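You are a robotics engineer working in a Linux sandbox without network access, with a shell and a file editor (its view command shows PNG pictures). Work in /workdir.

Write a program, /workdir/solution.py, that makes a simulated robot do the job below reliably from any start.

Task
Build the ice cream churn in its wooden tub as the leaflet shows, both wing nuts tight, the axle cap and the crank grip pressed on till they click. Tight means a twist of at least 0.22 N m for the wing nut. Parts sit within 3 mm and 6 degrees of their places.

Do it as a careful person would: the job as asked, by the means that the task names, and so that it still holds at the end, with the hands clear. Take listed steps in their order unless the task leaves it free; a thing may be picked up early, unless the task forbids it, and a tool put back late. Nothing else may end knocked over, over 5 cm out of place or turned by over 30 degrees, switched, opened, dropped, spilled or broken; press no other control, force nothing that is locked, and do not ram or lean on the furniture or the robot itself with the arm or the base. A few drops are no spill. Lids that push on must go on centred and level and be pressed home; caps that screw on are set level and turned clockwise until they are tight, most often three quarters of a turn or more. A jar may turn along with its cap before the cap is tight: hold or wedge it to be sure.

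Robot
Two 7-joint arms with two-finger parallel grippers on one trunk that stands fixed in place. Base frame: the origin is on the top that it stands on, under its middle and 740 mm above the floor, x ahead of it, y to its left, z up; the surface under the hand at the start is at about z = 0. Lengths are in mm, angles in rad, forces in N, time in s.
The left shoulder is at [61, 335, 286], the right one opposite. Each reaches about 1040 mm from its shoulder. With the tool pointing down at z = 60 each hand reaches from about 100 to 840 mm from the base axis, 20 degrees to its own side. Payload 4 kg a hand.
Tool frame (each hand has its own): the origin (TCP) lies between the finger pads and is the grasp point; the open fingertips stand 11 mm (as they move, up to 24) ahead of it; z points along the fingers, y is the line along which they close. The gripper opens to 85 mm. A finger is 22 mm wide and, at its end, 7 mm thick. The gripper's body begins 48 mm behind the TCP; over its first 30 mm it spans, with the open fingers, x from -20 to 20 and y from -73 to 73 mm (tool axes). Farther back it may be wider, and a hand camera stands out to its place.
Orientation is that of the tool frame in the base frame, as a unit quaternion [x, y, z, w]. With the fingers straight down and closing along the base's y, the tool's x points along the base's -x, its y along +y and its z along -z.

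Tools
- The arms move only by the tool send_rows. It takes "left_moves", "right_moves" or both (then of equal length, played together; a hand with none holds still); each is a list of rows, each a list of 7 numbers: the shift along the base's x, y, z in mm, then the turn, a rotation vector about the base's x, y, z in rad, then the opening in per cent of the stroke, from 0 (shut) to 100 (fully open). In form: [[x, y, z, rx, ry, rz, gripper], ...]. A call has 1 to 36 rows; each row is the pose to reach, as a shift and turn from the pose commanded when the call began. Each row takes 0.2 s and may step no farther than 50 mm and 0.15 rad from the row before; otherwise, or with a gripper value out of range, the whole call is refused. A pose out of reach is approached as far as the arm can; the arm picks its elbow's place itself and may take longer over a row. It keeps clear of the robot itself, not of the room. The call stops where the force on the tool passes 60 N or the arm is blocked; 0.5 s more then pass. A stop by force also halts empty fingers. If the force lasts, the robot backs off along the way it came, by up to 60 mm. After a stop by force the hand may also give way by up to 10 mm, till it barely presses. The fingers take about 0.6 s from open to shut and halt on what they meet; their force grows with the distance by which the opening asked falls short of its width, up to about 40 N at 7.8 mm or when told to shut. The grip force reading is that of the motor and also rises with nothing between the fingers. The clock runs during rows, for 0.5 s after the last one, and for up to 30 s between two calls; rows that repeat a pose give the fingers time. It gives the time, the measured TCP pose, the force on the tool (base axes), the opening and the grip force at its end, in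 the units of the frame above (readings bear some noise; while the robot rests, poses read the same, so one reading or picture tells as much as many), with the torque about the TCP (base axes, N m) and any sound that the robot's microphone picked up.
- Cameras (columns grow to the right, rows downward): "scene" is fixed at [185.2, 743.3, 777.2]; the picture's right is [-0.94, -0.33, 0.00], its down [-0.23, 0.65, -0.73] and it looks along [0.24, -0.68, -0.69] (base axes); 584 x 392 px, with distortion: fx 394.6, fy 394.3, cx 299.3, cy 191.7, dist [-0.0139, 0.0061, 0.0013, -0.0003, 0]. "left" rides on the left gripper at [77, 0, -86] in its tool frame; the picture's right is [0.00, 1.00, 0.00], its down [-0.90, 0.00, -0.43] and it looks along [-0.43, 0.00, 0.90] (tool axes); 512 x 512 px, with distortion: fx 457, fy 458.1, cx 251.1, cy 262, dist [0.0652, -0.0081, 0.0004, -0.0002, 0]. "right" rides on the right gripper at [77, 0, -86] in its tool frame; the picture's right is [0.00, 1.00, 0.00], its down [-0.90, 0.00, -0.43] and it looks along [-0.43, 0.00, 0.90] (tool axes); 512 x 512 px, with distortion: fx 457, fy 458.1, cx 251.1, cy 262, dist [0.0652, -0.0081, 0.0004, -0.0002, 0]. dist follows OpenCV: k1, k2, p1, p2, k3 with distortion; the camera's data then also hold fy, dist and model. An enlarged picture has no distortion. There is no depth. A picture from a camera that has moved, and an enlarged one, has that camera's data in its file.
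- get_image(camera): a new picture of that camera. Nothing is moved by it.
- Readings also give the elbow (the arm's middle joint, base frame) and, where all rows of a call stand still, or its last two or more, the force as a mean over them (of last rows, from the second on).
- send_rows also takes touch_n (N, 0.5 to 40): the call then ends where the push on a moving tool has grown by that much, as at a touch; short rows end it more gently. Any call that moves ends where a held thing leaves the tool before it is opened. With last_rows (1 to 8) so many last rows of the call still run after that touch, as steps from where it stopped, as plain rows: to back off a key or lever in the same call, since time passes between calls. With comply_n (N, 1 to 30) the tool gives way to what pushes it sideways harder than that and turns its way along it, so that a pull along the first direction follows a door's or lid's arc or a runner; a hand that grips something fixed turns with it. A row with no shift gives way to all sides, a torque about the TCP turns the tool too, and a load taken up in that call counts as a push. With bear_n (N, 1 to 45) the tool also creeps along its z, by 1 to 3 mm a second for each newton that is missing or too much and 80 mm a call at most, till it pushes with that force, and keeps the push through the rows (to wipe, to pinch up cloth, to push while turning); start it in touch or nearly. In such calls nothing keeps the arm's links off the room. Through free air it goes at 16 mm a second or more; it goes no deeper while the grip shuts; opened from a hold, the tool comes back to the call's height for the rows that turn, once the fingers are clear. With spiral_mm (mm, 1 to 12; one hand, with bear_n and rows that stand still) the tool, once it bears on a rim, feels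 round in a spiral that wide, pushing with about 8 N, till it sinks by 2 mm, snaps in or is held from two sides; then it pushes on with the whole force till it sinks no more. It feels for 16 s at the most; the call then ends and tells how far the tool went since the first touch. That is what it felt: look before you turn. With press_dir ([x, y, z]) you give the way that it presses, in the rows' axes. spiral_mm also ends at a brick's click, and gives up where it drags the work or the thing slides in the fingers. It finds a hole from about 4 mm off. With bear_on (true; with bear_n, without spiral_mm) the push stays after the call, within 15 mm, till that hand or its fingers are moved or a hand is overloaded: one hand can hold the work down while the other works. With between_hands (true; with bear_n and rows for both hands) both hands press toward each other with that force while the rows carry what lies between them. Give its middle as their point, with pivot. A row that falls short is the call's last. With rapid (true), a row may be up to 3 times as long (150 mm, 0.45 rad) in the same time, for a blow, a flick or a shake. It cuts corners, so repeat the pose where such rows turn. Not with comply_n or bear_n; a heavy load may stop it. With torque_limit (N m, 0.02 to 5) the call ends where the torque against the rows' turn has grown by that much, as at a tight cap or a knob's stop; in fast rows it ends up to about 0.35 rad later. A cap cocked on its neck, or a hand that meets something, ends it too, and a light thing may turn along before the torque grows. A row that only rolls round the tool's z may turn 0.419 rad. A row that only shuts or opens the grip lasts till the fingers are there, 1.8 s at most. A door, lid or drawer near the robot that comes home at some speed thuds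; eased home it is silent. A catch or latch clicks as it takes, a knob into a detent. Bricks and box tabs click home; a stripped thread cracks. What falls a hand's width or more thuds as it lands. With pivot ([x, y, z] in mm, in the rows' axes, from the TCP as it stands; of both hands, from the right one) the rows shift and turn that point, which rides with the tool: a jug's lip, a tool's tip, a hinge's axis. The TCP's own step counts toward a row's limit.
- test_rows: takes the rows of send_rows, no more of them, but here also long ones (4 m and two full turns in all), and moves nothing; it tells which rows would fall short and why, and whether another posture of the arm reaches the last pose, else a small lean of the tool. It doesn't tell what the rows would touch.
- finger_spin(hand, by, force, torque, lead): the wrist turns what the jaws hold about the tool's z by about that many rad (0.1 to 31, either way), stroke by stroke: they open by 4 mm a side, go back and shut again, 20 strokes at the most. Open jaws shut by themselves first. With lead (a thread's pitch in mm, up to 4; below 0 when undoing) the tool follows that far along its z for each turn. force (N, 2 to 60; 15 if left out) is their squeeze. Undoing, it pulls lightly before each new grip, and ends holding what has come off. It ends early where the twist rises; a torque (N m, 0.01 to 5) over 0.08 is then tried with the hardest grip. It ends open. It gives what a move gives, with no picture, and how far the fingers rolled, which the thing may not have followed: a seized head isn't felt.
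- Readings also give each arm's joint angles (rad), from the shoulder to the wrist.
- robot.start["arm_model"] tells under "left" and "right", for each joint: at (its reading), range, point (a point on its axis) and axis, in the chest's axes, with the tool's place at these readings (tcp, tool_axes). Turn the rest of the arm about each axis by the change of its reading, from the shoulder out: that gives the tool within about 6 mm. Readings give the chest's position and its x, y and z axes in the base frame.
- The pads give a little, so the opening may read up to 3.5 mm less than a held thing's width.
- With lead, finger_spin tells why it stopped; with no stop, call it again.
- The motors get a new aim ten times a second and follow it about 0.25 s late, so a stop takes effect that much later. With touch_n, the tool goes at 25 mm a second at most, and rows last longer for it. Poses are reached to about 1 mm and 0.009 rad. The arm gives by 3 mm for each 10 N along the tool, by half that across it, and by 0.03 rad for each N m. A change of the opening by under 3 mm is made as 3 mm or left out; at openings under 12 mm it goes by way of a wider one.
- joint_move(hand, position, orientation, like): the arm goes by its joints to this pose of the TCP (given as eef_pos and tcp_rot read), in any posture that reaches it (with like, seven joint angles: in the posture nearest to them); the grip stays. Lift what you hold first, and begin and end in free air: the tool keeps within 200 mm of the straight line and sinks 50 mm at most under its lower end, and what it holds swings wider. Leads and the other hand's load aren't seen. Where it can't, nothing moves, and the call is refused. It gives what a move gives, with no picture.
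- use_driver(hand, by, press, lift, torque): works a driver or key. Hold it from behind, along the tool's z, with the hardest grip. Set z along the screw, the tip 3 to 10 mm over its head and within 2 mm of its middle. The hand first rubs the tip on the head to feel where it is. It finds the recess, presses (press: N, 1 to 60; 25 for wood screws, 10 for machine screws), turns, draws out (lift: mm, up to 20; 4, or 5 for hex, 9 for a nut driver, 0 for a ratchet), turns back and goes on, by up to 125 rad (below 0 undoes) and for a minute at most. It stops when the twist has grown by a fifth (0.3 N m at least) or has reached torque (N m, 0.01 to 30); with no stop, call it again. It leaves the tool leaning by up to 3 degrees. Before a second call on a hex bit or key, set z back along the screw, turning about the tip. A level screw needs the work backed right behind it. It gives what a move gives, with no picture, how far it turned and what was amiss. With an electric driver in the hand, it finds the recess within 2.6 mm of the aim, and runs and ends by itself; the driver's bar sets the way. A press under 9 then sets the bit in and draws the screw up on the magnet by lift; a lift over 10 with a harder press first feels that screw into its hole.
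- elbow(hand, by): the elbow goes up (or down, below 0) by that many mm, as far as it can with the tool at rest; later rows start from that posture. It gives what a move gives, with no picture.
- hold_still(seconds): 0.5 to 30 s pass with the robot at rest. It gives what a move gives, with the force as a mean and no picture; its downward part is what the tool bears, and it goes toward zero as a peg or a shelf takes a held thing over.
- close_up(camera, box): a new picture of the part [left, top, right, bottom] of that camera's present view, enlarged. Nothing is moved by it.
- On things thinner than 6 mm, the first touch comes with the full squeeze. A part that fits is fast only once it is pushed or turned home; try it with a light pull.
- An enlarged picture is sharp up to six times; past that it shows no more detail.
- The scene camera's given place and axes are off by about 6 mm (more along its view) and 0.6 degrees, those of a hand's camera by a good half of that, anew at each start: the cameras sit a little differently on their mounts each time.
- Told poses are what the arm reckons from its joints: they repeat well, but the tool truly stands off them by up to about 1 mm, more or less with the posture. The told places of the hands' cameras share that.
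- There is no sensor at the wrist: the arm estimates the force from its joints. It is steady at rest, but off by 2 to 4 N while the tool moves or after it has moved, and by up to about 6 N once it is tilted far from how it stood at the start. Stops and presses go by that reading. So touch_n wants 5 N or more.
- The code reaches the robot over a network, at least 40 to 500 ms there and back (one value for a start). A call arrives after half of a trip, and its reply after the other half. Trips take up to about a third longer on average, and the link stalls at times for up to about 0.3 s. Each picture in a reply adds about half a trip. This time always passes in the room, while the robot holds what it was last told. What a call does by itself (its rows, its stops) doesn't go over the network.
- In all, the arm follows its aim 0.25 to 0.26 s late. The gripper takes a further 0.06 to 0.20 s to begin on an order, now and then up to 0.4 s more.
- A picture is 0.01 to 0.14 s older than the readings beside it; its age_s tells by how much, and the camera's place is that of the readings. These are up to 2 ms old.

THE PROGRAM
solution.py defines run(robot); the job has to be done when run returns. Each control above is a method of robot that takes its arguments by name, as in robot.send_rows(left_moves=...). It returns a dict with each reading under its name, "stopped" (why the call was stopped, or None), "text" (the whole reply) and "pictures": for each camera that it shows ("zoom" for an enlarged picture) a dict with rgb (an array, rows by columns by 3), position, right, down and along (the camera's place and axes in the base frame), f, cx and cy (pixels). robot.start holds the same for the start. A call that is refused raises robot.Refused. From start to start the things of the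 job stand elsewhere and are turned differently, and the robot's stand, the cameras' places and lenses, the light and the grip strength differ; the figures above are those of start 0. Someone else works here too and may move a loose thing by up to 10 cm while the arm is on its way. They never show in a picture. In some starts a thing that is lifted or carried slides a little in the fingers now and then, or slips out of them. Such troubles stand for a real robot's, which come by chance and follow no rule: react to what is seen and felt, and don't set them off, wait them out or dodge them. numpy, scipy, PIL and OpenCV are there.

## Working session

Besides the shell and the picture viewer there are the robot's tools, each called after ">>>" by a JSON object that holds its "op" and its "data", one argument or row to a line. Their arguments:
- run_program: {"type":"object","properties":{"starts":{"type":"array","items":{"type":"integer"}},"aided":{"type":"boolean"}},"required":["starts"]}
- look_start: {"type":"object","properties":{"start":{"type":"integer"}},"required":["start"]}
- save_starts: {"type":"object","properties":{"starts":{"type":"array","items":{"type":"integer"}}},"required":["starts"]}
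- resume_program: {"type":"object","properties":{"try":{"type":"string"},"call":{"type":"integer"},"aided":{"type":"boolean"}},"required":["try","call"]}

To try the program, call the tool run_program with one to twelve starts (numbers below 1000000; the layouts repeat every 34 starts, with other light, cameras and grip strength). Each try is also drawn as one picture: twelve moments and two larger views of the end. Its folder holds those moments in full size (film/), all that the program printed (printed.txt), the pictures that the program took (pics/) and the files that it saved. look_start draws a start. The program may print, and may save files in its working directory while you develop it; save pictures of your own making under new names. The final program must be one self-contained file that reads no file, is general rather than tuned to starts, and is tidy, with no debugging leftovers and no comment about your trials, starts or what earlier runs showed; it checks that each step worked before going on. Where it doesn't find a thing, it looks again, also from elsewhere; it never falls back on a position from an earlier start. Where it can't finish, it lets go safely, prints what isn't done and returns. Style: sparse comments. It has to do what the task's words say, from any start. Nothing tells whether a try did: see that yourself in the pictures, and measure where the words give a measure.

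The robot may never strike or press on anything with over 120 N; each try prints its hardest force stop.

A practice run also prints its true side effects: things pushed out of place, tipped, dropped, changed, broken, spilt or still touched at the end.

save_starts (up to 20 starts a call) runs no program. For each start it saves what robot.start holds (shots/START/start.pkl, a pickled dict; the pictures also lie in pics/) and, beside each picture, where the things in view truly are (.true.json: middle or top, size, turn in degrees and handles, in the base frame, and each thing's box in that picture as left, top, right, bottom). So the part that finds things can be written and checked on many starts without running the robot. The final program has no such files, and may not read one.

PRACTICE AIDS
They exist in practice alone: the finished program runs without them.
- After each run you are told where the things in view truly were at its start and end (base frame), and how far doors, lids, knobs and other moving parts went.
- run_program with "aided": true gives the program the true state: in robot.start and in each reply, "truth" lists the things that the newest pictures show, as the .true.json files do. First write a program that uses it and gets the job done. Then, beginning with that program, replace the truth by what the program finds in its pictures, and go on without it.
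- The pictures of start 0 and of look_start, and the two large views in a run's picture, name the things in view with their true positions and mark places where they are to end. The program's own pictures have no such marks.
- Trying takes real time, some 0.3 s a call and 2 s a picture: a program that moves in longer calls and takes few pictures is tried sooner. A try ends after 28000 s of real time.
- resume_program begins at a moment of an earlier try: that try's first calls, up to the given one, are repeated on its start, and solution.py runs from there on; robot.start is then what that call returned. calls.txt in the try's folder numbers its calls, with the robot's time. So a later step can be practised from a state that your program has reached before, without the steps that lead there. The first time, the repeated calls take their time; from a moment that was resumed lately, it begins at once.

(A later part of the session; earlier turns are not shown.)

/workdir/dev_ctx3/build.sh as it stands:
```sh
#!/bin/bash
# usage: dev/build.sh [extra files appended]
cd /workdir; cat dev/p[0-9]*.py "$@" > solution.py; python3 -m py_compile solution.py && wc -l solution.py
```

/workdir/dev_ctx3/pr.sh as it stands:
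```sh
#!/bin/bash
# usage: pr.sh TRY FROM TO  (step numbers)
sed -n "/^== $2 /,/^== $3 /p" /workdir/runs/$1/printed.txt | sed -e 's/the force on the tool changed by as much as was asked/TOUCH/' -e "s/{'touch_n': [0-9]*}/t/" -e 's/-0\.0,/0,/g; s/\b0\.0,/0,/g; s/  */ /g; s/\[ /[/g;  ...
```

```bash
cd /workdir; sed -n 281,540p dev/p9_job.py; cat dev/d_aid.py dev/d_log.py
```

```text
        """Sets the held nut on its stud, gives it half a turn and tries it with a light pull."""
        rig, hand = self.rig, self.rig.hand
        self.lower(shift(z=-3) @ rig.load, 1)
        rig.roll(hand, -PI, 0.16, -PITCH / 2, torque_limit=0.6)
        before, height = rig.push(hand), rig.load[2, 3]
        rig.glide(hand, shift(z=4) @ rig.tool(hand), pace=0.8, touch_n=7)
        if not rig.now["stopped"] and before - rig.push(hand) < 5:
            raise Trouble("the wing nut did not take the thread")
        rig.glide(hand, shift(z=height - rig.load[2, 3]) @ rig.tool(hand))

    def feels_tight(self, slack):
        """Turns on in small steps, and tells whether the twist comes to about twice what is asked."""
        rig, twists = self.rig, []
        while len(twists) < 10:
            twists.append(rig.twist(rig.hand) - slack)
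            recent = np.mean(twists[-3:])
            if twists[-1] > 0.75 or (len(twists) >= 3 and recent > 0.48):
                return True
            if len(twists) >= 4 and recent < 0.15:
                break
            rig.roll(rig.hand, -0.1, 0.06)
        return False

    def tighten(self, nut):
        """Runs a nut down by half turns. The fingers hold its hub, and their edges drive its wings."""
        rig, hand, down = self.rig, self.rig.hand, nut.seat[2, 3]
        grasp = grasp_of(NUT.holds[0], np.eye(4), 0, 0)
        start, idle = self.stroke_start(nut.T[:3, 3], inv(grasp)), []
        rig.set_fingers(hand, 48)
        if norm(rig.tool(hand)[:3, 3] - apply(nut.T, grasp[:3, 3])) > 10:
            rig.travel(hand, flat(*nut.T[:2, 3], start, nut.T[2, 3] + 24) @ grasp)
        for _ in range(22):
            rig.roll(hand, wrap(start - yaw_of(rig.tool(hand) @ inv(grasp)) - 2.1) + 2.1, 0.4)
            idle.append(rig.twist(hand))
            if self.measure(nut) < 0.4 * NUT.clarity:
                nut.seat = None
                raise Lost("the wing nut is not on its stud")
            early = wrap(yaw_of(nut.T) - start + 1.1, PI) - 1.1
            nut.T = flat(*nut.T[:2, 3], start + early, max(nut.T[2, 3], down))
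            rig.glide(hand, nut.T @ grasp, pace=5, touch_n=12)
            rig.set_fingers(hand, 0)
            hold = inv(rig.tool(hand)) @ nut.T
            rig.roll(hand, -PI - early, 0.16, -PITCH / 2, torque_limit=0.5)
            resists = rig.now["stopped"] or rig.twist(hand) - np.median(idle) > 0.3
            tight = resists and nut.T[2, 3] < down + 2.5 and self.feels_tight(np.median(idle))
            nut.T = rig.tool(hand) @ hold
            rig.set_fingers(hand, 48)
            if tight:
                return self.back_off()
        raise Trouble("the wing nut does not come tight")

    # ---- push fits

    def hover(self, part, places):
        """Takes open fingers to just over a built-in part that is to go through these places, and gives the grasp."""
        hand, grasp = self.planner.steady(part, places)
        self.scout.calibrate(hand)
        self.rig.set_fingers(hand, part.kind.holds[0].width + WIDE)
        self.rig.travel(hand, pose(places[0]) @ grasp @ shift(z=-30))
        self.track_churn()
        return grasp

    def press(self, part):
        """Presses a part on with the shut fingertips, harder and harder till it clicks."""
        rig, hand, axis = self.rig, self.rig.hand, part.T[:3, 2]
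        if rig.clicked:
            return
        tool = pose(apply(part.T, Z * part.shape.box[1, 2]), rig.tool(hand)[:3, :3]) @ shift(z=-finger_tip(0))
        rig.glide(hand, pose(14 * axis) @ tool)
        rig.set_fingers(hand, 0)
        idle, depth = rig.push(hand), 0.0
        rig.glide(hand, pose(-3 * axis) @ tool, pace=2, touch_n=7)
        while not rig.clicked and rig.push(hand) - idle < 49 and depth < 30 and rig.tool(hand)[2, 3] > tool[2, 3] - 7:
            rig.rows(hand, np.outer((-1, -2), (*axis, 0, 0, 0)))
            depth += 2
        rig.rows(hand, np.outer(np.linspace(0, depth + 12, 6)[1:], (*axis, 0, 0, 0)))
        if not rig.clicked:
            raise Trouble(f"the {part.name} did not click")

    def crank_way(self):
        """The grip's way round the axle, mostly clockwise, to where the leaflet has it."""
        bridge, at = self.built(BRIDGE), self.built(GRIP).T[:3, 3]
        axle = apply(bridge.T, (48, 0, 0))
        angle = wrap(yaw_of(bridge.T) - heading(at - axle) + 2) - 2
        return np.array([apply(about(axle, Z * a), at) for a in np.linspace(0, angle, int(abs(angle) / 0.1) + 3)])

    def crank_forward(self):
        """Turns the crank by its grip till it points outward."""
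        rig, crank, grip = self.rig, self.built(CRANK), self.built(GRIP)
        crank.T = crank.T @ inv(SAG)
        for _ in range(5):
            grip.T = crank.T @ shift(62, 0, 7)
            grasp = self.hover(grip, self.crank_way()[::2])
            if self.measure(grip) < 0.3 * GRIP.clarity:
                raise Trouble("the crank grip is not to be seen")
            places = self.crank_way()
            if norm(places[-1] - places[0]) < 1.5:
                return
            rig.glide(rig.hand, pose(places[0]) @ grasp, pace=5, touch_n=12)
            rig.set_fingers(rig.hand, 0)
            rig.rows(rig.hand, np.c_[places - places[0] + 0.7 * Z, 0 * places][1:37], touch_n=12)
            at = apply(rig.tool(rig.hand) @ inv(grasp), (0, 0, 0))
            crank.T = flat(*crank.T[:2, 3], heading(at - crank.T[:3, 3]), crank.T[2, 3])
            self.back_off()
        raise Trouble("the crank does not turn")

    # ---- the whole

    def stud_offset(self):
        """The way from the farther stud to the base of the arm that would screw its nut on."""
        bases = [self.rig.arms[hand].root[:3, 3] for hand in self.planner.screwing_hands()]
        studs = apply(self.tub.T, [step.seat[:3, 3] for step in STEPS if step.kind is NUT])
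        return max((min(((base - stud) * (1, 1, 0) for base in bases), key=norm) for stud in studs), key=norm)

    def draw_tub(self, offset):
        """Slides the tub by its rim, no farther than it takes to bring both studs within reach."""
        rig, tub = self.rig, self.tub
        length = min(norm(offset) - STUD_REACH + 12, 40)
        ways = itertools.product((0, 0.3, -0.3, 0.6, -0.6), (0, 0.25, -0.25, 0.5, -0.5), (rig.hand, other(rig.hand)), (0, PI))
        for aside, along, hand, flip in ways:
            pull = pose(length * way(heading(offset) + aside))
            angle = heading(offset) + aside + along - yaw_of(tub.T)
            grasp = grasp_of(Pinch(89 * way(angle) + 104 * Z, angle, 8, 8), tub.T, flip, 0)
            room = rig.clearance(hand, raised(apply(pull @ tub.T, tub.shape.skin[::7]), 0), [tub], -200)
            stances = [self.planner.stance(hand, None, tub.T @ grasp, 24, 45, 30),
                       self.planner.stance(hand, tub, pull @ tub.T @ grasp, 24, 24, 30)]
            if room > 3 and all(stances):
                break
        else:
            raise Trouble("the tub is too far away")
        self.scout.calibrate(hand)
        rig.travel(hand, tub.T @ grasp @ shift(z=-110))
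        rig.set_fingers(hand, 24)
        rig.glide(hand, tub.T @ grasp, pace=6, touch_n=12)
        if not rig.now["stopped"]:
            rig.set_fingers(hand, 0)
            rig.glide(hand, pull @ rig.tool(hand), pace=3, touch_n=30)
            tub.T = pull @ tub.T
        self.recover()
        self.scout.measure_tub()

    def advance(self, part, step):
        """Makes the next move with a part that is not yet in its seat."""
        rig, seat = self.rig, self.seat_by(step, step.mouths[0])
        plan = self.planner.to_seat(part, part.T, step, seat)
        if plan is None:
            plan = self.planner.to_stop(part, step, seat)
            self.pick(part, plan)
            return self.put_down(plan.goals)
        spin = inv(seat) @ plan.goals[0]
        self.pick(part, plan)
        if part.kind is NUT:
            spin = turn(Z * (self.stroke_start(seat[:3, 3], rig.hold) - yaw_of(seat)))
        self.insert(step, spin)
        if part.kind is NUT:
            part.T, part.seat, rig.held = rig.load, step.seat, None
        else:
            self.release()
            self.inspect(part, step)

    def recover(self):
        """Gets the hand empty and into free air."""
        if self.rig.held:
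            self.set_aside()
        else:
            self.back_off()
            self.rig.lift_clear(self.rig.hand)

    def choose(self, step):
        """The part for a step: the one that sits in its seat, or else the handiest of its kind."""
        parts = [part for part in self.scout.parts if part.kind is step.kind]
        seated = [part for part in parts if part.seat is step.seat]
        loose = [part for part in parts if part.seat is None]
        seat = self.seat_by(step, step.mouths[0])
        return seated[0] if seated else min(loose, key=lambda part: self.planner.to_seat(part, part.T, step, seat) is None)

    def build(self, step):
        """Does one step of the leaflet, and tries again where it fails."""
        part, trouble, last_seen = self.choose(step), None, None
        for _ in range(12):
            try:
                if trouble:
                    self.recover()
                    trouble = None
                if part.T is None:
                    self.scout.find([part], last_seen)
                if part.seat is None:
                    self.advance(part, step)
                elif part.kind in PUSH_FITS:
                    self.hover(part, [part.T[:3, 3]])
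                    self.inspect(part, step)
                    self.rig.heard = ""
                if part.seat is not None:
                    if part.kind is NUT:
                        self.tighten(part)
                    elif part.kind in PUSH_FITS:
                        self.press(part)
                    return self.rig.lift_clear(self.rig.hand)
            except Trouble as error:
                report(trouble := error)
                if isinstance(error, Lost):
                    last_seen, part.T = part.middle, None
                if isinstance(error, Missed):
                    part.mirages.append(last_seen)
        raise Trouble(f"the {part.name} could not be built in")

    def complete(self, steps):
        """Works through a list of steps and turns the crank; a cap that pops off its catch then is pressed again."""
        while steps:
            self.build(steps[0])
            steps.pop(0)
        self.rig.heard = ""
        self.crank_forward()
        if "pop" in self.rig.heard:
            self.build(STEPS[-1])

    def prepare(self):
        self.scout.survey()
        self.planner.ground = Delaunay([thing.middle[:2] for thing in self.scout.parts])
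        for _ in range(2):
            if norm(self.stud_offset()) > STUD_REACH:
                self.draw_tub(self.stud_offset())

    def let_go(self):
        """Lowers what is still held onto whatever is under it."""
        if self.rig.held:
            self.lower(shift(z=-300) @ self.rig.load, 9)
            self.release()

    def stand_back(self):
        for action in (self.recover, self.let_go, lambda: self.rig.fold(self.rig.hand)):
            try:
                action()
            except Trouble as trouble:
                report(trouble)


def report(trouble):
    print(f"Trouble: {trouble}.")


def run(robot):
    job, left = Job(robot), list(STEPS)
    try:
        job.prepare()
        job.complete(left)
    except Trouble as trouble:
        report(trouble)
    finally:
        job.stand_back()
    print("Not done: " + ", ".join(step.kind.name for step in left) if left else "The churn is built.")

import pickle, time
np.set_printoptions(precision=2,suppress=True,linewidth=200)
TRUTH_NAMES={'freezer block':BLOCK,'cream can':CAN,'churn paddle':PADDLE,'clear churn cover':COVER,'churn bridge':BRIDGE,'brass bush':BUSH,'small gear':SMALL_GEAR,'large gear':LARGE_GEAR,'crank arm':CRANK,'wing nut':NUT,'axle cap':CAP,'wooden crank grip':GRIP,'churn tub':TUB,'leaflet':LEAFLET}
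def truth_pose(t):
    k=TRUTH_NAMES[t['name']]; R=turn(Z*np.radians(t['yaw']))
    if k is GRIP and t['tilt']>45: R=R@turn(-Y*np.radians(t['tilt']))
    mid=k.shape.box.mean(0)
    if k is LEAFLET: mid=np.array([0,0,133])
    T=pose(t['centre'])@R@pose(-mid)
    if abs(t['foot_top_z'][0])<1 and t['tilt']<5: T[2,3]=0
    return k,T
def show(T): return np.r_[T[:3,3],np.degrees(rotvec(T))]

# ---- dev logging
import inspect, traceback
LOG=dict(n=0,job=None,truth={})
_out=open('log.txt','w')
def log(*a): _out.write(' '.join(map(str,a))+'\n'); _out.flush()
def overlay(v,items,others=(),im=None):
    im=v.rgb.copy() if im is None else im
    for sh,T,col in items:
        rows=v.edges_of(sh,T,others); uv,n=v.trace(rows,T)
        for p in uv: cv2.circle(im,tuple(np.round(p*16).astype(int)),12,col,-1,cv2.LINE_AA,4)
    return im
def caller():
    f=sys._getframe(2)
    while f.f_code.co_name in('call','rows','glide','lower','set_fingers','_call','roll','check_move','<genexpr>'): f=f.f_back
    return f.f_code.co_name
import sys
def name_of(shape): return [k.name for k in TRUTH_NAMES.values() if k.shape.solids is shape.solids][0].replace(' ','')
def truth_of(shape,T):
    c=[(norm(np.array(t['centre'])-apply(T,k.shape.box.mean(0))),np.array(t['centre'])-apply(T,k.shape.box.mean(0)),t) for t in LOG.get('last',[]) for k in [TRUTH_NAMES.get(t['name'])] if k and k.shape.solids is shape.solids]
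    if not c: return ''
    _,d,t=min(c,key=lambda x:x[0]); return f'true-est={d.round(1)} yaw={t["yaw"]} tilt={t["tilt"]}'
def pack(v): return dict(png=cv2.imencode('.jpg',v.rgb,[1,95])[1],f=v.f,centre=v.centre,T=v.T,fingers=[b[1] for b in v.blockers])
def record(who,views,shape,T,F,others,frame):
    fr=pose(T[:3,3]) if frame is None else frame
    d=inv(fr)@F@inv(T)@fr; LOG['n']+=1
    v=views[-1]; name=name_of(shape)
    log(f'   [{LOG["n"]}] {who} {name} d={show(d).round(1)} sc={v.score(shape,T,others):.2f}>{v.score(shape,F,others):.2f}/{len(v.edges_of(shape,F,others))} at {show(F).round(1)}',truth_of(shape,F))
    cv2.imwrite(f'dbg{LOG["n"]:03d}_{who}_{name}.jpg',overlay(v,[(shape,F,(0,255,0))],others)[...,::-1])
    pickle.dump(dict(who=who,views=[pack(v) for v in views],T=T,F=F,name=name,frame=frame,truth=LOG.get('last'),others=[(name_of(s),P) for s,P in others]),open(f'dbg{LOG["n"]:03d}.pkl','wb'))
_refine=refine
def refine(views,shape,T,sigma,reach=3.0,others=(),frame=None):
    F=_refine(views,shape,T,sigma,reach,others,frame)
    f=sys._getframe(1); who=f.f_code.co_name
    if who not in ('search','locate','pinpoint','<listcomp>','<genexpr>'): record(who,views,shape,T,F,others,frame)
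    return F
_locate=locate
def locate(view,kind,rest,centre,radius,others=(),strict=False):
    s,F=_locate(view,kind,rest,centre,radius,others,strict); who=sys._getframe(1).f_code.co_name
    if who in('confirm','approach'): record('locate_'+who,[view],kind.shape,rest,F,others,None); log(f'       rel={s/kind.clarity:.2f}')
    elif s>0.3*kind.clarity: log(f'     cand {kind.name} {s:.2f} {F[:3,3].round()}',truth_of(kind.shape,F))
    return s,F
_pinpoint=pinpoint
def pinpoint(view,shape,T,point,yaws,others):
    s,F=_pinpoint(view,shape,T,point,yaws,others); record('pinpoint',[view],shape,T,F,others,pose(point)); return s,F
_note=Rig.note
def note(self,r):
    _note(self,r)
    if getattr(self,'things',None) is None or 'last' not in LOG: LOG['last']=r.get('truth',[])
Rig.note=note
_call=Rig.call
def call(self,name,**a):
    held=self.held
    try: return _call(self,name,**a)
    finally:
        r=self.now
        h=a.get('hand') or ('left' if 'left_moves' in a else 'right')
        if name!='joint_move' or r['stopped'] or held or r.get('heard'):
            opts={k:v for k,v in a.items() if not k.endswith('moves') and k!='hand'} if name!='joint_move' else 'J'
            last=np.round(a[h+'_moves'][-1],1)[[0,1,2,5]].tolist() if h+'_moves' in a else ''
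            part=f' part={self.load[:3,3].round(1)}' if held else f' tcp={self.tool(h)[:3,3].round(1)}'
            who=caller()
            tq=f' M={r[h+"_ft_torque"][2]} q={np.round(r[h+"_joint angles"],1)[[2,6]]}' if who in('tighten','feels_tight','start_thread') else ''
            log(f'{r["time"]:.0f} #{self.robot.n} {who} {h[0]} {last} {opts or ""}{part} F={r[h+"_wrist_force"]} w={r[h+"_grip_width"]}{tq} {(r["stopped"] or "").split(";")[0].split("): ")[-1]} {r.get("heard") or ""}')
Rig.call=call
_calibrate=calibrate
def calibrate(*a):
    m,T=_calibrate(*a); log('   calibrate',len(a[0]),show(m),show(T),truth_of(TUB.shape,T)); return m,T
_report=report
def report(t):
    LOG['t']=LOG.get('t',0)+1
    if LOG['t']>16: log('!! too many'); raise SystemExit
    _report(f'[{LOG["job"].rig.now["time"]:.0f}s] {t}'); log('!! TROUBLE',type(t).__name__,t,[f.name for f in traceback.extract_tb(t.__traceback__)][-4:])
_scan=Scout.scan
def scan(self,parts,fallen):
    t=time.process_time(); log('  scan',self.rig.hand,self.rig.tool(self.rig.hand)[:3,3].round(),fallen,len(parts)); _scan(self,parts,fallen)
    log('  scanned',round(time.process_time()-t,1),'s; missing',[p.name for p in parts if p.T is None])
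Scout.scan=scan
_pick=Job.pick
def pick(self,part,plan):
    log(f'  plan {part.name} {plan.hand} cost={plan.cost:.1f} w={plan.width} tilt={np.degrees(angle_between((plan.start@plan.grasp)[:3,2],-Z)):.0f}/{np.degrees(angle_between((plan.goals[0]@plan.grasp)[:3,2],-Z)):.0f} from {show(plan.start).round()} to {show(plan.goals[0]).round()} cpu={time.process_time():.0f}')
    _pick(self,part,plan)
Job.pick=pick
class Proxy:
    def __init__(s,robot,start=None,n=0): s.r=robot; s.start=start or robot.start; s.n=n; s.Refused=robot.Refused
    def __getattr__(s,name):
        f=getattr(s.r,name)
        def g(**a):
            s.n+=1; r=f(**a)
            if name in('get_image','close_up') and r.get('truth') is not None: LOG['last']=r['truth']
            return r
        return g
def plain(v):
    return {k:plain(x) for k,x in v.items()} if isinstance(v,dict) else v
def save(job,tag):
    rig=job.rig; st=plain({k:v for k,v in rig.robot.start.items() if k!='text'})
    for p in st['pictures'].values(): p['rgb']=np.zeros(p['rgb'].shape[:2]+(0,),np.uint8)
    pickle.dump(dict(kinds=1,n=rig.robot.n,start=st,rig={k:getattr(rig,k) for k in('mount','opening','folded','wall','aimed','hand')},things=[{k:v for k,v in vars(t).items() if k not in('kind','shape')} for t in rig.things],calibrated=job.scout.calibrated,ground=job.planner.ground.points),open(f'state_{tag}.pkl','wb'))
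def restore(job,S):
    ds=S['things']
    if 'kinds' not in S: ds=ds[:-2]+ds[:-3:-1]
    for t,d in zip(job.rig.things,ds):
        vars(t).update(d)
        for s in STEPS:
            if s.kind is t.kind and t.seat is not None and np.allclose(t.seat,s.seat): t.seat=s.seat
def begin(robot):
    if 'STATE' in globals():
        import base64; S=pickle.loads(base64.b64decode(STATE))
        job=Job(Proxy(robot,S['start'],S['n'])); job.rig.note(robot.start); vars(job.rig).update(S['rig']); job.scout.calibrated=S['calibrated']; job.planner.ground=Delaunay(S['ground'])
        restore(job,S)
        LOG['job']=job; return job,FIRST
    LOG['job']=Job(Proxy(robot)); return LOG['job'],None
_build=Job.build
def build(self,step):
    k=[s is step for s in STEPS].index(True); k=k if k>LOG.get('k',-1) else LOG['k']+1; LOG['k']=k
    save(self,k); log('==',k,step.kind.name); _build(self,step)
Job.build=build
_cf=Job.crank_forward
def crank_forward(self): save(self,14); log('== 14 crank'); _cf(self)
Job.crank_forward=crank_forward
def run(robot):
    job,first=begin(robot); left=list(STEPS[(first or 0):globals().get('LAST',14)])
    try:
        if first is None: job.prepare()
        job.complete(left)
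        print('done'); log('== 20 done')
    except Trouble as t: report(t); print('gave up at',left and left[0].kind.name)
    except Exception: print(traceback.format_exc()[-900:]); log(traceback.format_exc())
    job.stand_back(); log('cpu',time.process_time())
```

```bash
cd /workdir; dev/build.sh dev/d_aid.py dev/d_log.py; cat dev/pr.sh dev/resume.py dev/m.py; ls runs | tail -8
```

```text
2110 solution.py
#!/bin/bash
# usage: pr.sh TRY FROM TO [width]  (step numbers; FROM=-1 for the survey)
f=/workdir/runs/$1/log.txt
if [ $2 = -1 ]; then sed -n "1,/^== $3 /p" $f; else sed -n "/^== $2 /,/^== $3 /p" $f; fi | sed -e 's/the force on the tool changed by as much as was asked/TOUCH/' -e "s/{'touch_n': [0-9]*}/t/" -e "s/{'torque_limit': [0-9.]*}/tq/" -e 's/-0\.0,/0,/g; s/\b0\.0,/0,/g; s/-0\. /0 /g; s/\. / /g; s/  */ /g; s/\[ /[/g; s/, /,/g; s/ \]/]/g' | cut -c1-${4:-200}
import sys,pickle,base64,subprocess
t,tag=sys.argv[1:3]; raw=open(f'runs/{t}/state_{tag}.pkl','rb').read()
open('/tmp/state.py','w').write(f'\nSTATE={base64.b64encode(raw)!r}\nFIRST={int(tag)}\n')
subprocess.run(['dev/build.sh','dev/d_aid.py','dev/d_log.py','/tmp/state.py',*sys.argv[3:]]); print('resume',t,'call',pickle.loads(raw)['n'])
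import sys,glob,cv2; sys.path.insert(0,'dev')
from u import mont
t=sys.argv[1]; n=int(sys.argv[2]); size=int(sys.argv[3]); ims=[]
for a in sys.argv[4:]:
    f=(glob.glob(f'runs/{t}/dbg{int(a[1:]):03d}_*.jpg') if a[0]=='d' else glob.glob(f'runs/{t}/pics/{int(a):03d}_*.png'))[0]
    im=cv2.resize(cv2.imread(f),(size,size),interpolation=cv2.INTER_AREA); cv2.putText(im,a,(3,14),0,0.5,(255,255,0),1); ims.append(im[...,::-1])
mont(ims,n,'/tmp/m.png')
023_start0
023_start12
023_start17
023_start5
024_start17
025_start17
026_start17
027_start17
```

>>> {"op": "run_program", "data": {
  "starts": [0,5,17,1],
  "aided": true
}}

```text
start 0: the program ran to its end; ended at 2016 s after 1247 calls; force stops 0; side effects: none; picture: runs/028_start0/film.png
truly, at the start (base frame, mm): freezer block middle [344.0, 179.0, 66.0], turned -44.0 degrees; freezer block middle [521.0, 70.0, 66.0], turned 139.0 degrees; cream can middle [574.0, 232.0, 64.0], turned 108.0 degrees; churn paddle middle [353.0, -324.0, 86.0], turned 41.0 degrees; clear churn cover middle [497.0, 381.0, 11.0], turned -126.0 degrees; churn bridge middle [397.0, -189.0, 26.0], turned -164.0 degrees; brass bush middle [310.0, 238.0, 9.0], turned 68.0 degrees; small gear middle [160.0, 89.0, 5.0], turned -150.0 degrees; large gear middle [124.0, -125.0, 11.0], turned 83.0 degrees; crank arm middle [670.0, -255.0, 15.0], turned -89.0 degrees; wing nut middle [412.0, 230.0, 9.0], turned -136.0 degrees; wing nut middle [551.0, -16.0, 9.0], turned 139.0 degrees; axle cap middle [165.0, -213.0, 8.0], turned -150.0 degrees; wooden crank grip middle [259.0, -310.0, 12.0], turned -33.0 degrees; churn tub middle [345.0, 0.0, 90.0], turned -90.0 degrees; leaflet middle [749.0, 36.0, 133.0], turned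 -90.0 degrees
truly, at the end (base frame, mm): freezer block middle [280.0, 0.0, 78.0], turned -89.0 degrees; freezer block middle [412.0, 1.0, 78.0], turned 91.0 degrees; cream can middle [346.0, 0.0, 76.0], turned 108.0 degrees; clear churn cover middle [346.0, 0.0, 145.0], turned -142.0 degrees; churn bridge middle [345.0, 0.0, 185.0], turned -90.0 degrees; small gear middle [346.0, 0.0, 183.0], turned 150.0 degrees; large gear middle [346.0, -48.0, 189.0], turned 90.0 degrees; crank arm middle [347.0, -20.0, 206.0], turned 90.0 degrees; wing nut middle [346.0, -111.0, 179.0], turned -159.0 degrees; wing nut middle [344.0, 113.0, 179.0], turned -136.0 degrees; axle cap middle [165.0, -213.0, 8.0], turned -150.0 degrees; wooden crank grip middle [544.0, 36.0, 20.0], turned 4.0 degrees
Trouble: [944s] the crank grip needs another grasp.
Trouble: [995s] the crank grip is not where it was.
Trouble: [1104s] not found: crank grip.
Trouble: [1216s] not found: crank grip.
Trouble: [1328s] not found: crank grip.
Trouble: [1441s] not found: crank grip.
Trouble: [1553s] not found: crank grip.
Trouble: [1666s] not found: crank grip.
Trouble: [1782s] not found: crank grip.
Trouble: [1894s] not found: crank grip.
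Trouble: [2007s] not found: crank grip.
Trouble: [2007s] the crank grip could not be built in.
gave up at crank grip

start 5: the program ran to its end; ended at 1166 s after 722 calls; force stops 0; side effects: none; picture: runs/028_start5/film.png
truly, at the start (base frame, mm): freezer block middle [764.0, -225.0, 66.0], turned -178.0 degrees; freezer block middle [564.0, -219.0, 66.0], turned -25.0 degrees; cream can middle [792.0, -67.0, 64.0], turned 174.0 degrees; churn paddle middle [354.0, -15.0, 86.0], turned -175.0 degrees; clear churn cover middle [950.0, 63.0, 11.0], turned -130.0 degrees; churn bridge middle [242.0, -236.0, 26.0], turned -175.0 degrees; brass bush middle [681.0, -167.0, 9.0], turned -169.0 degrees; small gear middle [741.0, 44.0, 5.0], turned 50.0 degrees; large gear middle [237.0, 52.0, 11.0], turned -147.0 degrees; crank arm middle [240.0, 248.0, 15.0], turned 117.0 degrees; wing nut middle [693.0, -227.0, 9.0], turned 88.0 degrees; wing nut middle [227.0, -135.0, 9.0], turned -104.0 degrees; axle cap middle [353.0, 66.0, 8.0], turned -121.0 degrees; wooden crank grip middle [133.0, -12.0, 12.0], turned -100.0 degrees; churn tub middle [550.0, 5.0, 90.0], turned -180.0 degrees; leaflet middle [578.0, -384.0, 133.0], turned 179.0 degrees
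truly, at the end (base frame, mm): freezer block middle [537.0, -70.0, 78.0], turned 173.0 degrees; freezer block middle [551.0, 61.0, 78.0], turned -7.0 degrees; cream can middle [545.0, -4.0, 76.0], turned -134.0 degrees; churn paddle middle [545.0, -5.0, 102.0], turned -34.0 degrees; clear churn cover middle [546.0, -5.0, 145.0], turned -44.0 degrees; churn bridge middle [545.0, -4.0, 185.0], turned 173.0 degrees; small gear middle [545.0, -5.0, 183.0], turned -115.0 degrees; large gear middle [497.0, 2.0, 189.0], turned 107.0 degrees; crank arm middle [503.0, -24.0, 206.0], turned -76.0 degrees; wooden crank grip middle [511.0, -59.0, 219.0], turned 70.0 degrees
Trouble: [645s] the wing nut is not where it was.
Trouble: [1158s] the tub is not where it was.
gave up at []

start 17: the program ran to its end; ended at 1236 s after 735 calls; force stops 0; side effects: none; picture: runs/028_start17/film.png
truly, at the start (base frame, mm): freezer block middle [317.0, 245.0, 66.0], turned -97.0 degrees; freezer block middle [178.0, 84.0, 66.0], turned 131.0 degrees; cream can middle [530.0, -337.0, 64.0], turned 167.0 degrees; churn paddle middle [671.0, 160.0, 86.0], turned 89.0 degrees; clear churn cover middle [481.0, 129.0, 11.0], turned -121.0 degrees; churn bridge middle [916.0, 66.0, 26.0], turned 28.0 degrees; brass bush middle [273.0, -62.0, 9.0], turned -83.0 degrees; small gear middle [547.0, -211.0, 5.0], turned 55.0 degrees; large gear middle [985.0, -88.0, 11.0], turned 39.0 degrees; crank arm middle [872.0, -75.0, 15.0], turned -88.0 degrees; wing nut middle [650.0, 77.0, 9.0], turned 27.0 degrees; wing nut middle [723.0, -212.0, 9.0], turned -121.0 degrees; axle cap middle [668.0, -224.0, 8.0], turned -52.0 degrees; wooden crank grip middle [744.0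, -339.0, 12.0], turned -116.0 degrees; churn tub middle [600.0, -55.0, 90.0], turned 0.0 degrees; leaflet middle [619.0, 334.0, 133.0], turned -1.0 degrees
truly, at the end (base frame, mm): freezer block middle [576.0, 2.0, 78.0], turned -179.0 degrees; freezer block middle [577.0, -130.0, 78.0], turned 1.0 degrees; cream can middle [575.0, -63.0, 76.0], turned -147.0 degrees; churn paddle middle [575.0, -63.0, 102.0], turned 61.0 degrees; clear churn cover middle [575.0, -64.0, 145.0], turned -164.0 degrees; churn bridge middle [575.0, -64.0, 185.0], turned 1.0 degrees; brass bush middle [575.0, -63.0, 169.0], turned -67.0 degrees; small gear middle [575.0, -63.0, 183.0], turned 150.0 degrees; large gear middle [624.0, -63.0, 189.0], turned 91.0 degrees; crank arm middle [596.0, -64.0, 206.0], turned -180.0 degrees; wing nut middle [464.0, -65.0, 179.0], turned 111.0 degrees; wing nut middle [688.0, -62.0, 179.0], turned -77.0 degrees; axle cap middle [624.0, -63.0, 209.0], turned -22.0 degrees; wooden crank grip middle [561.0, -64.0, 218.0], turned 172.0 degrees
Trouble: [1100s] it is not clear how the crank grip sits in the fingers.
Trouble: [1226s] the crank grip is not to be seen.
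gave up at []

start 1: the program ran to its end; ended at 1139 s after 745 calls; force stops 0; side effects: none; picture: runs/028_start1/film.png
truly, at the start (base frame, mm): freezer block middle [497.0, 102.0, 66.0], turned -147.0 degrees; freezer block middle [106.0, 197.0, 66.0], turned -13.0 degrees; cream can middle [354.0, 242.0, 64.0], turned -103.0 degrees; churn paddle middle [285.0, -223.0, 86.0], turned 173.0 degrees; churn bridge middle [494.0, -296.0, 26.0], turned 152.0 degrees; small gear middle [514.0, 357.0, 5.0], turned 49.0 degrees; large gear middle [142.0, -174.0, 11.0], turned 107.0 degrees; crank arm middle [494.0, -100.0, 15.0], turned 72.0 degrees; wing nut middle [485.0, 210.0, 9.0], turned -108.0 degrees; wing nut middle [162.0, -274.0, 9.0], turned 29.0 degrees; axle cap middle [403.0, -160.0, 8.0], turned 110.0 degrees; wooden crank grip middle [225.0, -326.0, 12.0], turned -64.0 degrees; churn tub middle [345.0, 0.0, 90.0], turned -90.0 degrees; leaflet middle [704.0, 84.0, 133.0], turned -78.0 degrees
truly, at the end (base frame, mm): freezer block middle [370.0, -145.0, 78.0], turned -154.0 degrees; freezer block middle [312.0, -25.0, 78.0], turned -154.0 degrees; cream can middle [340.0, -86.0, 76.0], turned -151.0 degrees; churn paddle middle [340.0, -85.0, 102.0], turned 155.0 degrees; clear churn cover middle [340.0, -85.0, 145.0], turned -34.0 degrees; churn bridge middle [341.0, -86.0, 185.0], turned -154.0 degrees; brass bush middle [340.0, -85.0, 169.0], turned 48.0 degrees; small gear middle [340.0, -85.0, 183.0], turned -34.0 degrees; large gear middle [298.0, -107.0, 189.0], turned -6.0 degrees; crank arm middle [325.0, -109.0, 207.0], turned -3.0 degrees; wing nut middle [239.0, -135.0, 179.0], turned -130.0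 degrees; wing nut middle [441.0, -37.0, 179.0], turned -30.0 degrees; axle cap middle [297.0, -107.0, 209.0], turned 4.0 degrees; wooden crank grip middle [361.0, -111.0, 219.0], turned 46.0 degrees
Trouble: [789s] the bush does not go in.
Trouble: [836s] the fingers missed the small gear.
Trouble: [917s] the crank left the fingers.
Trouble: [1131s] the tub is not where it was.
gave up at []
```

```bash
cd /workdir; ls runs | tail -5; bash dev/pr.sh 028_start5 11 20 220 | grep -v '^ cand' | tail -120
```

```text
027_start17
028_start0
028_start1
028_start17
028_start5
987 #603 swing r J part=[251.9 223.8 258.3] F=[0.8,-0.5,0.0] w=35.9 
992 #604 swing r J part=[448.1 -39.9 258.2] F=[-0.7,0.8,0.7] w=35.9 
994 #605 swing r J part=[447.9 -39.8 231.9] F=[-0.1,-0.3,1.3] w=35.9 
 [175] measure_hold crank d=[0.1 0 0 -0.1 -0.1 0] sc=0.89>0.90/248 at [448.1 -39.8 231.9 -0.1 -0.2 0] true-est=[0 -0.2 0] yaw=0.0 tilt=0
 [176] track_churn bridge d=[-0.5 0.5 0 0 0 0] sc=0.67>0.81/116 at [550.7 5.4 160 0 0 -179.9] true-est=[0.3 -0.4 -0.5] yaw=180.0 tilt=0
 [177] pinpoint largegear d=[0.3 -0.3 0 0 0 0.7] sc=0.40>0.52/74 at [503 4.9 178 0 0 -179.2] true-est=[0 0.1 0] yaw=-180.0 tilt=0
996 #609 aim r [54.6,45.2,0.9,0.0] part=[502.6 5.3 232.5] F=[-1.3,-1.6,0.1] w=35.9 
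 [178] measure_hold crank d=[0 0 0 -0.1 0 0.1] sc=0.81>0.81/248 at [502.7 5.3 232.5 -0.3 0.3 0.5] true-est=[0.2 -0.6 -0.4] yaw=0.0 tilt=0
997 #611 enter r [-0.1,0,-17.9,0.0] t part=[502.7 4.9 214.8] F=[-0.3,-0.6,1.7] w=35.9 
999 #612 enter r [-0.1,0.3,-8.6,-0.0] t part=[502.6 5.5 206.4] F=[0,-0.3,1.9] w=35.9 
1001 #613 enter r [0.4,-0.5,-11.1,-0.0] t part=[503.5 5.3 195.2] F=[-0.7,-1.4,0.5] w=35.9 
1002 #614 settle r [0.2,0.2,-5.0,0.0] t part=[503.6 5.4 192.6] F=[-1.2,-1.9,4.9] w=35.9 
1003 #615 back_off r [0,0,0,0.0] tcp=[501.9 5 215.5] F=[-0.5,-0.4,3.1] w=44.3 
1004 #616 back_off r [-0.5,-0.1,23.8,0.0] tcp=[501.8 4.9 239.4] F=[-1.6,-0.5,-0.3] w=44.3 
 [179] measure crank d=[-0.3 -0.1 -0.7 -0.8 -0.3 0.1] sc=0.81>0.86/218 at [503.4 5.3 193.2 -0.7 4.3 1] true-est=[-0.5 0 -0.1] yaw=1.0 tilt=4
1006 #618 lift_clear r [0.1,0.1,29.8,0.0] t tcp=[501.6 5 269.5] F=[0.4,-0.4,-0.8] w=44.3 
== 12 crank grip
 plan crank grip right cost=5.3 w=27 tilt=38/46 from [129 -32 10 9 116 128.] to [222 3 0 0 0 45.] cpu=48
1008 #619 approach r [0,0,0,0.0] tcp=[501.6 5 268.8] F=[0.4,-0.4,-0.8] w=44.3 
 [180] locate_approach crankgrip d=[0.6 0.8 0 0 0 0.1] sc=0.60>0.75/136 at [129.9 -31.2 10.5 9.1 116.1 128.4] true-est=[0 -0.5 -0.5] yaw=-100.0 tilt=84
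 rel=1.07
1014 #623 approach r [-1.0,-6.1,-80.9,0.0] tcp=[139.3 31.2 59.7] F=[-1.4,-2.3,2.4] w=44.3 
 [181] approach crankgrip d=[0.1 0.4 0.4 0 0 -0.1] sc=0.43>0.49/64 at [130 -30.7 10.9 9.1 116.1 128.4] true-est=[-0.1 -0.9 -0.9] yaw=-100.0 tilt=84
1016 #625 approach r [-3.6,-25.3,-32.8,0.0] t tcp=[135.6 6.1 26.9] F=[-0.2,-2.0,2.3] w=44.3 
1017 #626 pick r [0,0,0,0.0] tcp=[135.9 6.1 27] F=[-0.8,-2.1,0.9] w=26.7 
1019 #627 lift_clear r [0,0.1,29.8,0.0] t part=[130 -31 40.2] F=[-0.4,-2.8,0.3] w=26.7 
 [182] measure_hold crankgrip d=[0 0.1 0.3 0.1 -0.2 0.5] sc=0.54>0.52/44 at [129.9 -31.2 40 9.5 115.8 128.2] true-est=[-0.2 -0.5 0] yaw=-110.0 tilt=84
1029 #629 swing r J part=[222.1 3 29.8] F=[-1.2,-2.6,1.8] w=26.7 
 [183] measure_hold crankgrip d=[0.1 -0.1 0.7 0 -0.3 -0.4] sc=0.55>0.51/44 at [222.5 2.5 29.4 0.1 0.3 45.3] true-est=[-0.7 0.5 -0.4] yaw=134.0 tilt=0
1031 #631 put_down r [-0.6,0.7,-23.5,-0.0] t part=[222.2 3 5.9] F=[-0.7,-1.7,3.4] w=26.7 
1033 #632 put_down r [0,0.1,-8.0,0.0] t part=[222 3.7 0.3] F=[-2.1,-1.8,4.6] w=26.7 TOUCH 
1034 #633 back_off r [0,0,0,0.0] tcp=[212.3 13 39.5] F=[-1.8,-1.7,4.0] w=34.3 
1035 #634 back_off r [-12.4,12.1,16.7,0.0] tcp=[199.3 25.1 56] F=[0,-2.6,1.4] w=34.3 
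1037 #635 lift_clear r [-0.3,0,29.9,0.0] t tcp=[199.8 24.9 86.6] F=[-2.6,-2.9,1.0] w=34.3 
 plan crank grip right cost=2.1 w=27 tilt=0/5 from [222 3 0 0 0 -60.] to [566 6 196 -4 4 -90.] cpu=49
 [184] locate_approach crankgrip d=[-0.3 1.2 0 0 0 0] sc=0.18>0.55/44 at [221.8 4.5 0 0 0 -60] true-est=[0.2 -0.5 0] yaw=134.0 tilt=0
 rel=0.78
1046 #638 approach r [38.5,23.5,-67.6,0.0] tcp=[221.8 3.8 86] F=[0.2,-0.1,1.0] w=43.2 
 [185] approach crankgrip d=[0.3 0.1 0.4 0 0 -0.1] sc=0.65>0.68/116 at [222.1 4.6 0.4 0 0 -60.1] true-est=[-0.1 -0.6 -0.4] yaw=134.0 tilt=0
1048 #640 approach r [0.4,0.5,-42.1,-0.0] t tcp=[221.9 4.1 43.9] F=[-0.8,-0.1,1.4] w=43.2 
1050 #641 pick r [0,0,0,0.0] tcp=[222.1 4.9 43.8] F=[-0.6,-0.3,2.0] w=26.5 
1051 #642 lift_clear r [0,0,29.8,0.0] t part=[222.6 5.6 29.9] F=[-0.8,-0.1,-0.8] w=26.5 
 [186] measure_hold crankgrip d=[-0.3 0.1 -1.1 -0.2 -1.3 0] sc=0.29>0.69/133 at [222.2 5.1 31 -0.6 0.3 -60.1] true-est=[-0.4 -0.2 -1] yaw=134.0 tilt=0
1054 #644 swing r J part=[221.7 4.2 190.1] F=[-0.7,1.0,0.3] w=26.5 
1057 #645 swing r J part=[514.4 6.1 242.8] F=[-1.5,0.3,1.0] w=26.5 
 [187] measure_hold crankgrip d=[-0.1 0.1 0 0 -0.6 0] sc=0.58>0.64/132 at [514.2 5.9 242.8 -4.3 4.1 -89.7] true-est=[-1.1 0 -0.7] yaw=104.0 tilt=4
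 [188] track_churn bridge d=[0.1 -0.4 0 0 0 -0.1] sc=0.68>0.71/92 at [550.8 4.9 160 0 0 180] true-est=[0.2 0.1 -0.5] yaw=180.0 tilt=0
 [189] pinpoint crank d=[-0.1 1.1 0 0 0 0] sc=0.25>0.74/16 at [503.1 5.7 193.3 0 4.9 0.9] true-est=[-0.2 -0.1 0.1] yaw=1.0 tilt=4
1059 #649 aim r [54.7,0.7,-3.4,-0.0] part=[569.2 6.4 239.2] F=[-1.2,0,0.2] w=26.5 
 [190] measure_hold crankgrip d=[0 0 -0.1 0 0 0] sc=0.59>0.59/133 at [569.4 6.4 239.2 -4.1 3.5 -90.1] true-est=[-1.1 0.5 -1.2] yaw=104.0 tilt=4
1060 #651 enter r [-1.6,0,-17.9,0.0] t part=[567.7 6.9 221.7] F=[-0.4,-0.8,1.5] w=26.5 
1062 #652 enter r [-0.6,-0.1,-8.7,0.0] t part=[567.7 6.8 213.4] F=[-0.5,-0.5,1.7] w=26.5 
1064 #653 settle r [-1.2,0,-19.1,-0.0] t part=[566.5 6.8 198.3] F=[0.3,-0.3,7.1] w=26.5 
1066 #654 back_off r [0,0,0,0.0] tcp=[569.2 6.6 240.8] F=[0.2,-0.4,1.3] w=34.3 
1067 #655 back_off r [1.6,-0.2,25.2,0.0] tcp=[570.5 6.5 262.1] F=[0,-0.4,0.0] w=34.3 
 [191] measure crankgrip d=[0.2 -0.1 0.3 -0.4 0.4 0.9] sc=0.62>0.66/132 at [566.7 6.8 198.6 -4.2 3.9 -89.1] true-est=[-0.5 0.1 -1.5] yaw=104.0 tilt=5
1069 #657 press r [2.0,0.2,11.9,0.0] tcp=[573.2 7.2 276.1] F=[-0.2,-0.6,0.5] w=34.3 
1070 #658 press r [0,0,0,0.0] tcp=[572.8 7.3 275.1] F=[-0.5,-1.1,0.7] w=0.0 
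1072 #659 press r [-1.6,-0.3,-17.5,0.0] t tcp=[571 6.6 260.9] F=[1.4,-0.4,6.6] w=0.0 
1073 #660 press r [-0.2,0,-2.0,-0.0] tcp=[571.1 6.8 260.8] F=[1.0,-0.6,9.2] w=0.0 
1074 #661 press r [-0.2,0,-2.0,-0.0] tcp=[571.4 6.8 260.7] F=[0.5,-0.7,10.2] w=0.0 
1075 #662 press r [-0.2,0,-2.0,-0.0] tcp=[571.4 6.9 260.6] F=[0.2,0.1,12.4] w=0.0 
1076 #663 press r [-0.2,0,-2.0,-0.0] tcp=[570.7 6.9 260.5] F=[0.1,0.1,15.1] w=0.0 
1077 #664 press r [-0.2,0,-2.0,-0.0] tcp=[570.8 7.3 260.2] F=[-0.3,-0.1,17.8] w=0.0 
1078 #665 press r [-0.2,0,-2.0,-0.0] tcp=[571.2 7.4 259.7] F=[-0.5,-0.2,20.7] w=0.0 snap
1080 #666 press r [2.0,0,23.9,0.0] tcp=[571.9 6.8 269.2] F=[-0.7,-0.2,0.0] w=0.0 
1082 #667 lift_clear r [0.1,0.3,30.2,0.0] t tcp=[571.8 6.8 299.3] F=[-0.4,-0.8,-0.2] w=0.0 
== 13 axle cap
 plan axle cap right cost=2.9 w=22 tilt=0/0 from [353 65 0 0 0 90.] to [503 5 200 0 0 75.] cpu=50
 [192] locate_approach axlecap d=[-0.1 0.4 0 0 0 0] sc=0.67>0.88/68 at [352.8 65.8 0 0 0 90] true-est=[0.2 0.2 0] yaw=-121.0 tilt=0
 rel=1.26
1089 #671 approach r [44.9,0.4,-67.9,0.0] tcp=[353.6 65.7 70.8] F=[-0.9,0.3,0.5] w=38.1 
 [193] approach axlecap d=[0.1 0 0.2 0 0 -0.2] sc=0.84>0.84/92 at [352.9 65.8 0.2 0 0 89.8] true-est=[0.1 0.2 -0.2] yaw=-121.0 tilt=0
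1091 #673 approach r [-0.3,0.1,-42.2,-0.0] t tcp=[352.4 65.9 28.4] F=[0.1,-0.8,2.2] w=38.1 
1093 #674 pick r [0,0,0,0.0] tcp=[352.7 66.1 28.5] F=[-0.4,-0.5,2.4] w=21.6 
1095 #675 lift_clear r [0.1,0.1,30.1,0.0] t part=[353.2 66.3 29.3] F=[-0.3,-0.4,0.6] w=21.6 
 [194] measure_hold axlecap d=[0 0 -0.9 0 -0.1 0] sc=0.42>0.79/92 at [353.2 66.2 30.2 -0.4 0.5 89.8] true-est=[-0.3 -0.3 -1.2] yaw=-121.0 tilt=0
1097 #677 swing r J part=[353.3 65.7 129.9] F=[0.2,-0.6,0.3] w=21.6 
1099 #678 swing r J part=[450 19 232.7] F=[-0.1,0.1,0.4] w=21.6 
 [195] measure_hold axlecap d=[0 0 -0.1 0 -0.1 0] sc=0.81>0.80/88 at [450.1 18.9 232.8 0 -0.1 74.9] true-est=[-0.1 0.1 -0.8] yaw=-136.0 tilt=1
 [196] track_churn bridge d=[0 -0.1 0 0 0 -0.1] sc=0.80>0.79/78 at [550.8 4.8 160 0 0 179.9] true-est=[0.2 0.2 -0.5] yaw=180.0 tilt=0
 [197] pinpoint bridge d=[-0.2 -0.1 0 0 0 0] sc=0.55>0.69/32 at [550.7 4.8 160 0 0 179.9] true-est=[0.3 0.2 -0.5] yaw=180.0 tilt=0
1101 #682 aim r [52.8,-14.2,0.1,-0.0] part=[502.7 4.7 233.2] F=[-1.1,0.6,1.8] w=21.6 
 [198] measure_hold axlecap d=[0 0 -0.1 0 -0.1 0] sc=0.73>0.73/85 at [502.8 4.7 233.2 0.1 -0.1 74.9] true-est=[-0.8 0.3 -1.2] yaw=-136.0 tilt=1
1102 #684 enter r [0,0.1,-18.2,-0.0] t part=[502.1 4.4 214.4] F=[-1.2,-0.2,1.8] w=21.6 
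1104 #685 enter r [0.3,0.2,-8.2,-0.0] t part=[503 4.8 206.4] F=[0.7,-0.5,1.6] w=21.6 
1105 #686 settle r [0.1,-0.2,-8.1,-0.0] t part=[503.1 5 203.2] F=[-0.9,-0.9,2.4] w=21.6 TOUCH 
1106 #687 back_off r [0,0,0,0.0] tcp=[502.5 5.3 230.4] F=[-0.8,-0.8,1.8] w=29.7 
1108 #688 back_off r [0,0,23.9,0.0] tcp=[502.7 5 254.7] F=[-1.8,-0.5,-1.0] w=29.7 
 [199] measure axlecap d=[0.1 -0.4 0 0 0 0.1] sc=0.53>0.81/92 at [503.2 4.7 203.2 -0.1 0.2 75.1] true-est=[-0.2 0.3 -1.2] yaw=-136.0 tilt=0
1109 #690 press r [0.5,-0.4,-0.1,0.0] tcp=[502.7 5.1 254.4] F=[-1.9,-0.4,-0.6] w=29.7 
1110 #691 press r [0,0,0,0.0] tcp=[502.7 5.1 254.3] F=[-1.9,-0.4,-0.7] w=0.0 
1112 #692 press r [0.3,-0.3,-16.9,-0.0] t tcp=[503 4.4 241.8] F=[-0.7,-1.1,2.3] w=0.0 TOUCH 
1113 #693 press r [0,0,-2.0,-0.0] tcp=[503.2 4.5 241.7] F=[-1.0,-1.2,5.0] w=0.0 
1114 #694 press r [0,0,-2.0,-0.0] tcp=[503.2 4.6 241.7] F=[-1.9,-1.9,8.0] w=0.0 
1115 #695 press r [0,0,-2.0,-0.0] tcp=[503.2 4.7 241.6] F=[-2.7,-2.5,11.0] w=0.0 
1116 #696 press r [0,0,-2.0,-0.0] tcp=[503.1 4.8 241.6] F=[-3.4,-3.1,14.1] w=0.0 
1117 #697 press r [0,0,-2.0,-0.0] tcp=[503.1 4.8 241.5] F=[-4.1,-3.8,17.1] w=0.0 
1118 #698 press r [0,0,-2.0,-0.0] tcp=[503.1 4.8 241.4] F=[-4.9,-4.4,20.1] w=0.0 
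1119 #699 press r [0,0,-2.0,-0.0] tcp=[503.1 4.8 241.4] F=[-5.7,-5.1,23.1] w=0.0 
1120 #700 press r [0,0,-2.0,-0.0] tcp=[503.1 4.9 241.3] F=[-6.5,-5.7,25.9] w=0.0 
1121 #701 press r [0,0,-2.0,-0.0] tcp=[502.7 4.7 240.3] F=[-7.5,-6.2,28.2] w=0.0 snap
1123 #702 press r [0,0,30.0,0.0] tcp=[502.8 4.6 253.6] F=[-1.2,-0.9,0.4] w=0.0 
1125 #703 lift_clear r [-0.1,0,29.9,0.0] t tcp=[502.6 4.6 284.1] F=[-0.1,-0.1,0.2] w=0.0 
== 14 crank
1131 #704 hover r [0,0,0,0.0] tcp=[502.6 4.6 283.6] F=[-0.1,0,0.2] w=43.2 
 [200] track_churn bridge d=[1.1 0 0 0 0 0.1] sc=0.88>0.87/199 at [551.8 4.8 160 0 0 180] true-est=[-0.8 0.2 -0.5] yaw=180.0 tilt=0
 [201] measure crankgrip d=[-0.2 0.9 0 0.7 0.8 -0.3] sc=0.27>0.56/76 at [566 7.5 199 0.7 0.8 0.6] true-est=[-0.2 0.8 0] yaw=104.0 tilt=2
1140 #710 crank_forward r [3.0,4.7,-29.5,0.0] t tcp=[564.5 5.3 242.5] F=[-0.9,0.2,0.9] w=43.2 
1141 #711 crank_forward r [0,0,0,0.0] tcp=[564.6 5.3 242.7] F=[-1.5,-0.2,1.3] w=26.7 
1146 #712 crank_forward r [-124.4,-2.6,0.7,0.0] t tcp=[505.1 -66 246] F=[-2.6,0.5,2.1] w=26.5 TOUCH 
1148 #713 back_off r [0,0,0,0.0] tcp=[505.3 -65.7 246] F=[-1.8,0.4,1.5] w=34.3 
1149 #714 back_off r [-1.3,-4.1,24.9,0.0] tcp=[503.8 -69.9 271.3] F=[1.1,-0.1,-0.1] w=34.3 
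1153 #715 hover r [0,0,0,0.0] tcp=[503.9 -69.7 270.6] F=[1.1,-0.1,0.0] w=43.2 
 [202] track_churn bridge d=[4.4 0 0 0 0 -0.7] sc=-0.03>0.03/170 at [556.1 4.8 160 0 0 179.3] true-est=[-11.1 -8.8 -0.5] yaw=173.0 tilt=0
!! TROUBLE Trouble the tub is not where it was ['crank_forward','crank_forward','hover','track_churn']
1160 #718 back_off r [0,0,0,0.0] tcp=[506 -56.6 272.5] F=[-0.1,-0.4,1.2] w=51.3 
1161 #719 back_off r [-0.2,-0.3,23.8,0.0] tcp=[506.2 -57.1 297.1] F=[-0.4,0,-0.3] w=51.3 
1163 #720 lift_clear r [0,-0.3,30.2,0.0] t tcp=[506.2 -56.9 326.8] F=[-0.5,-1.1,-0.2] w=51.3 
cpu 59.391069157
```

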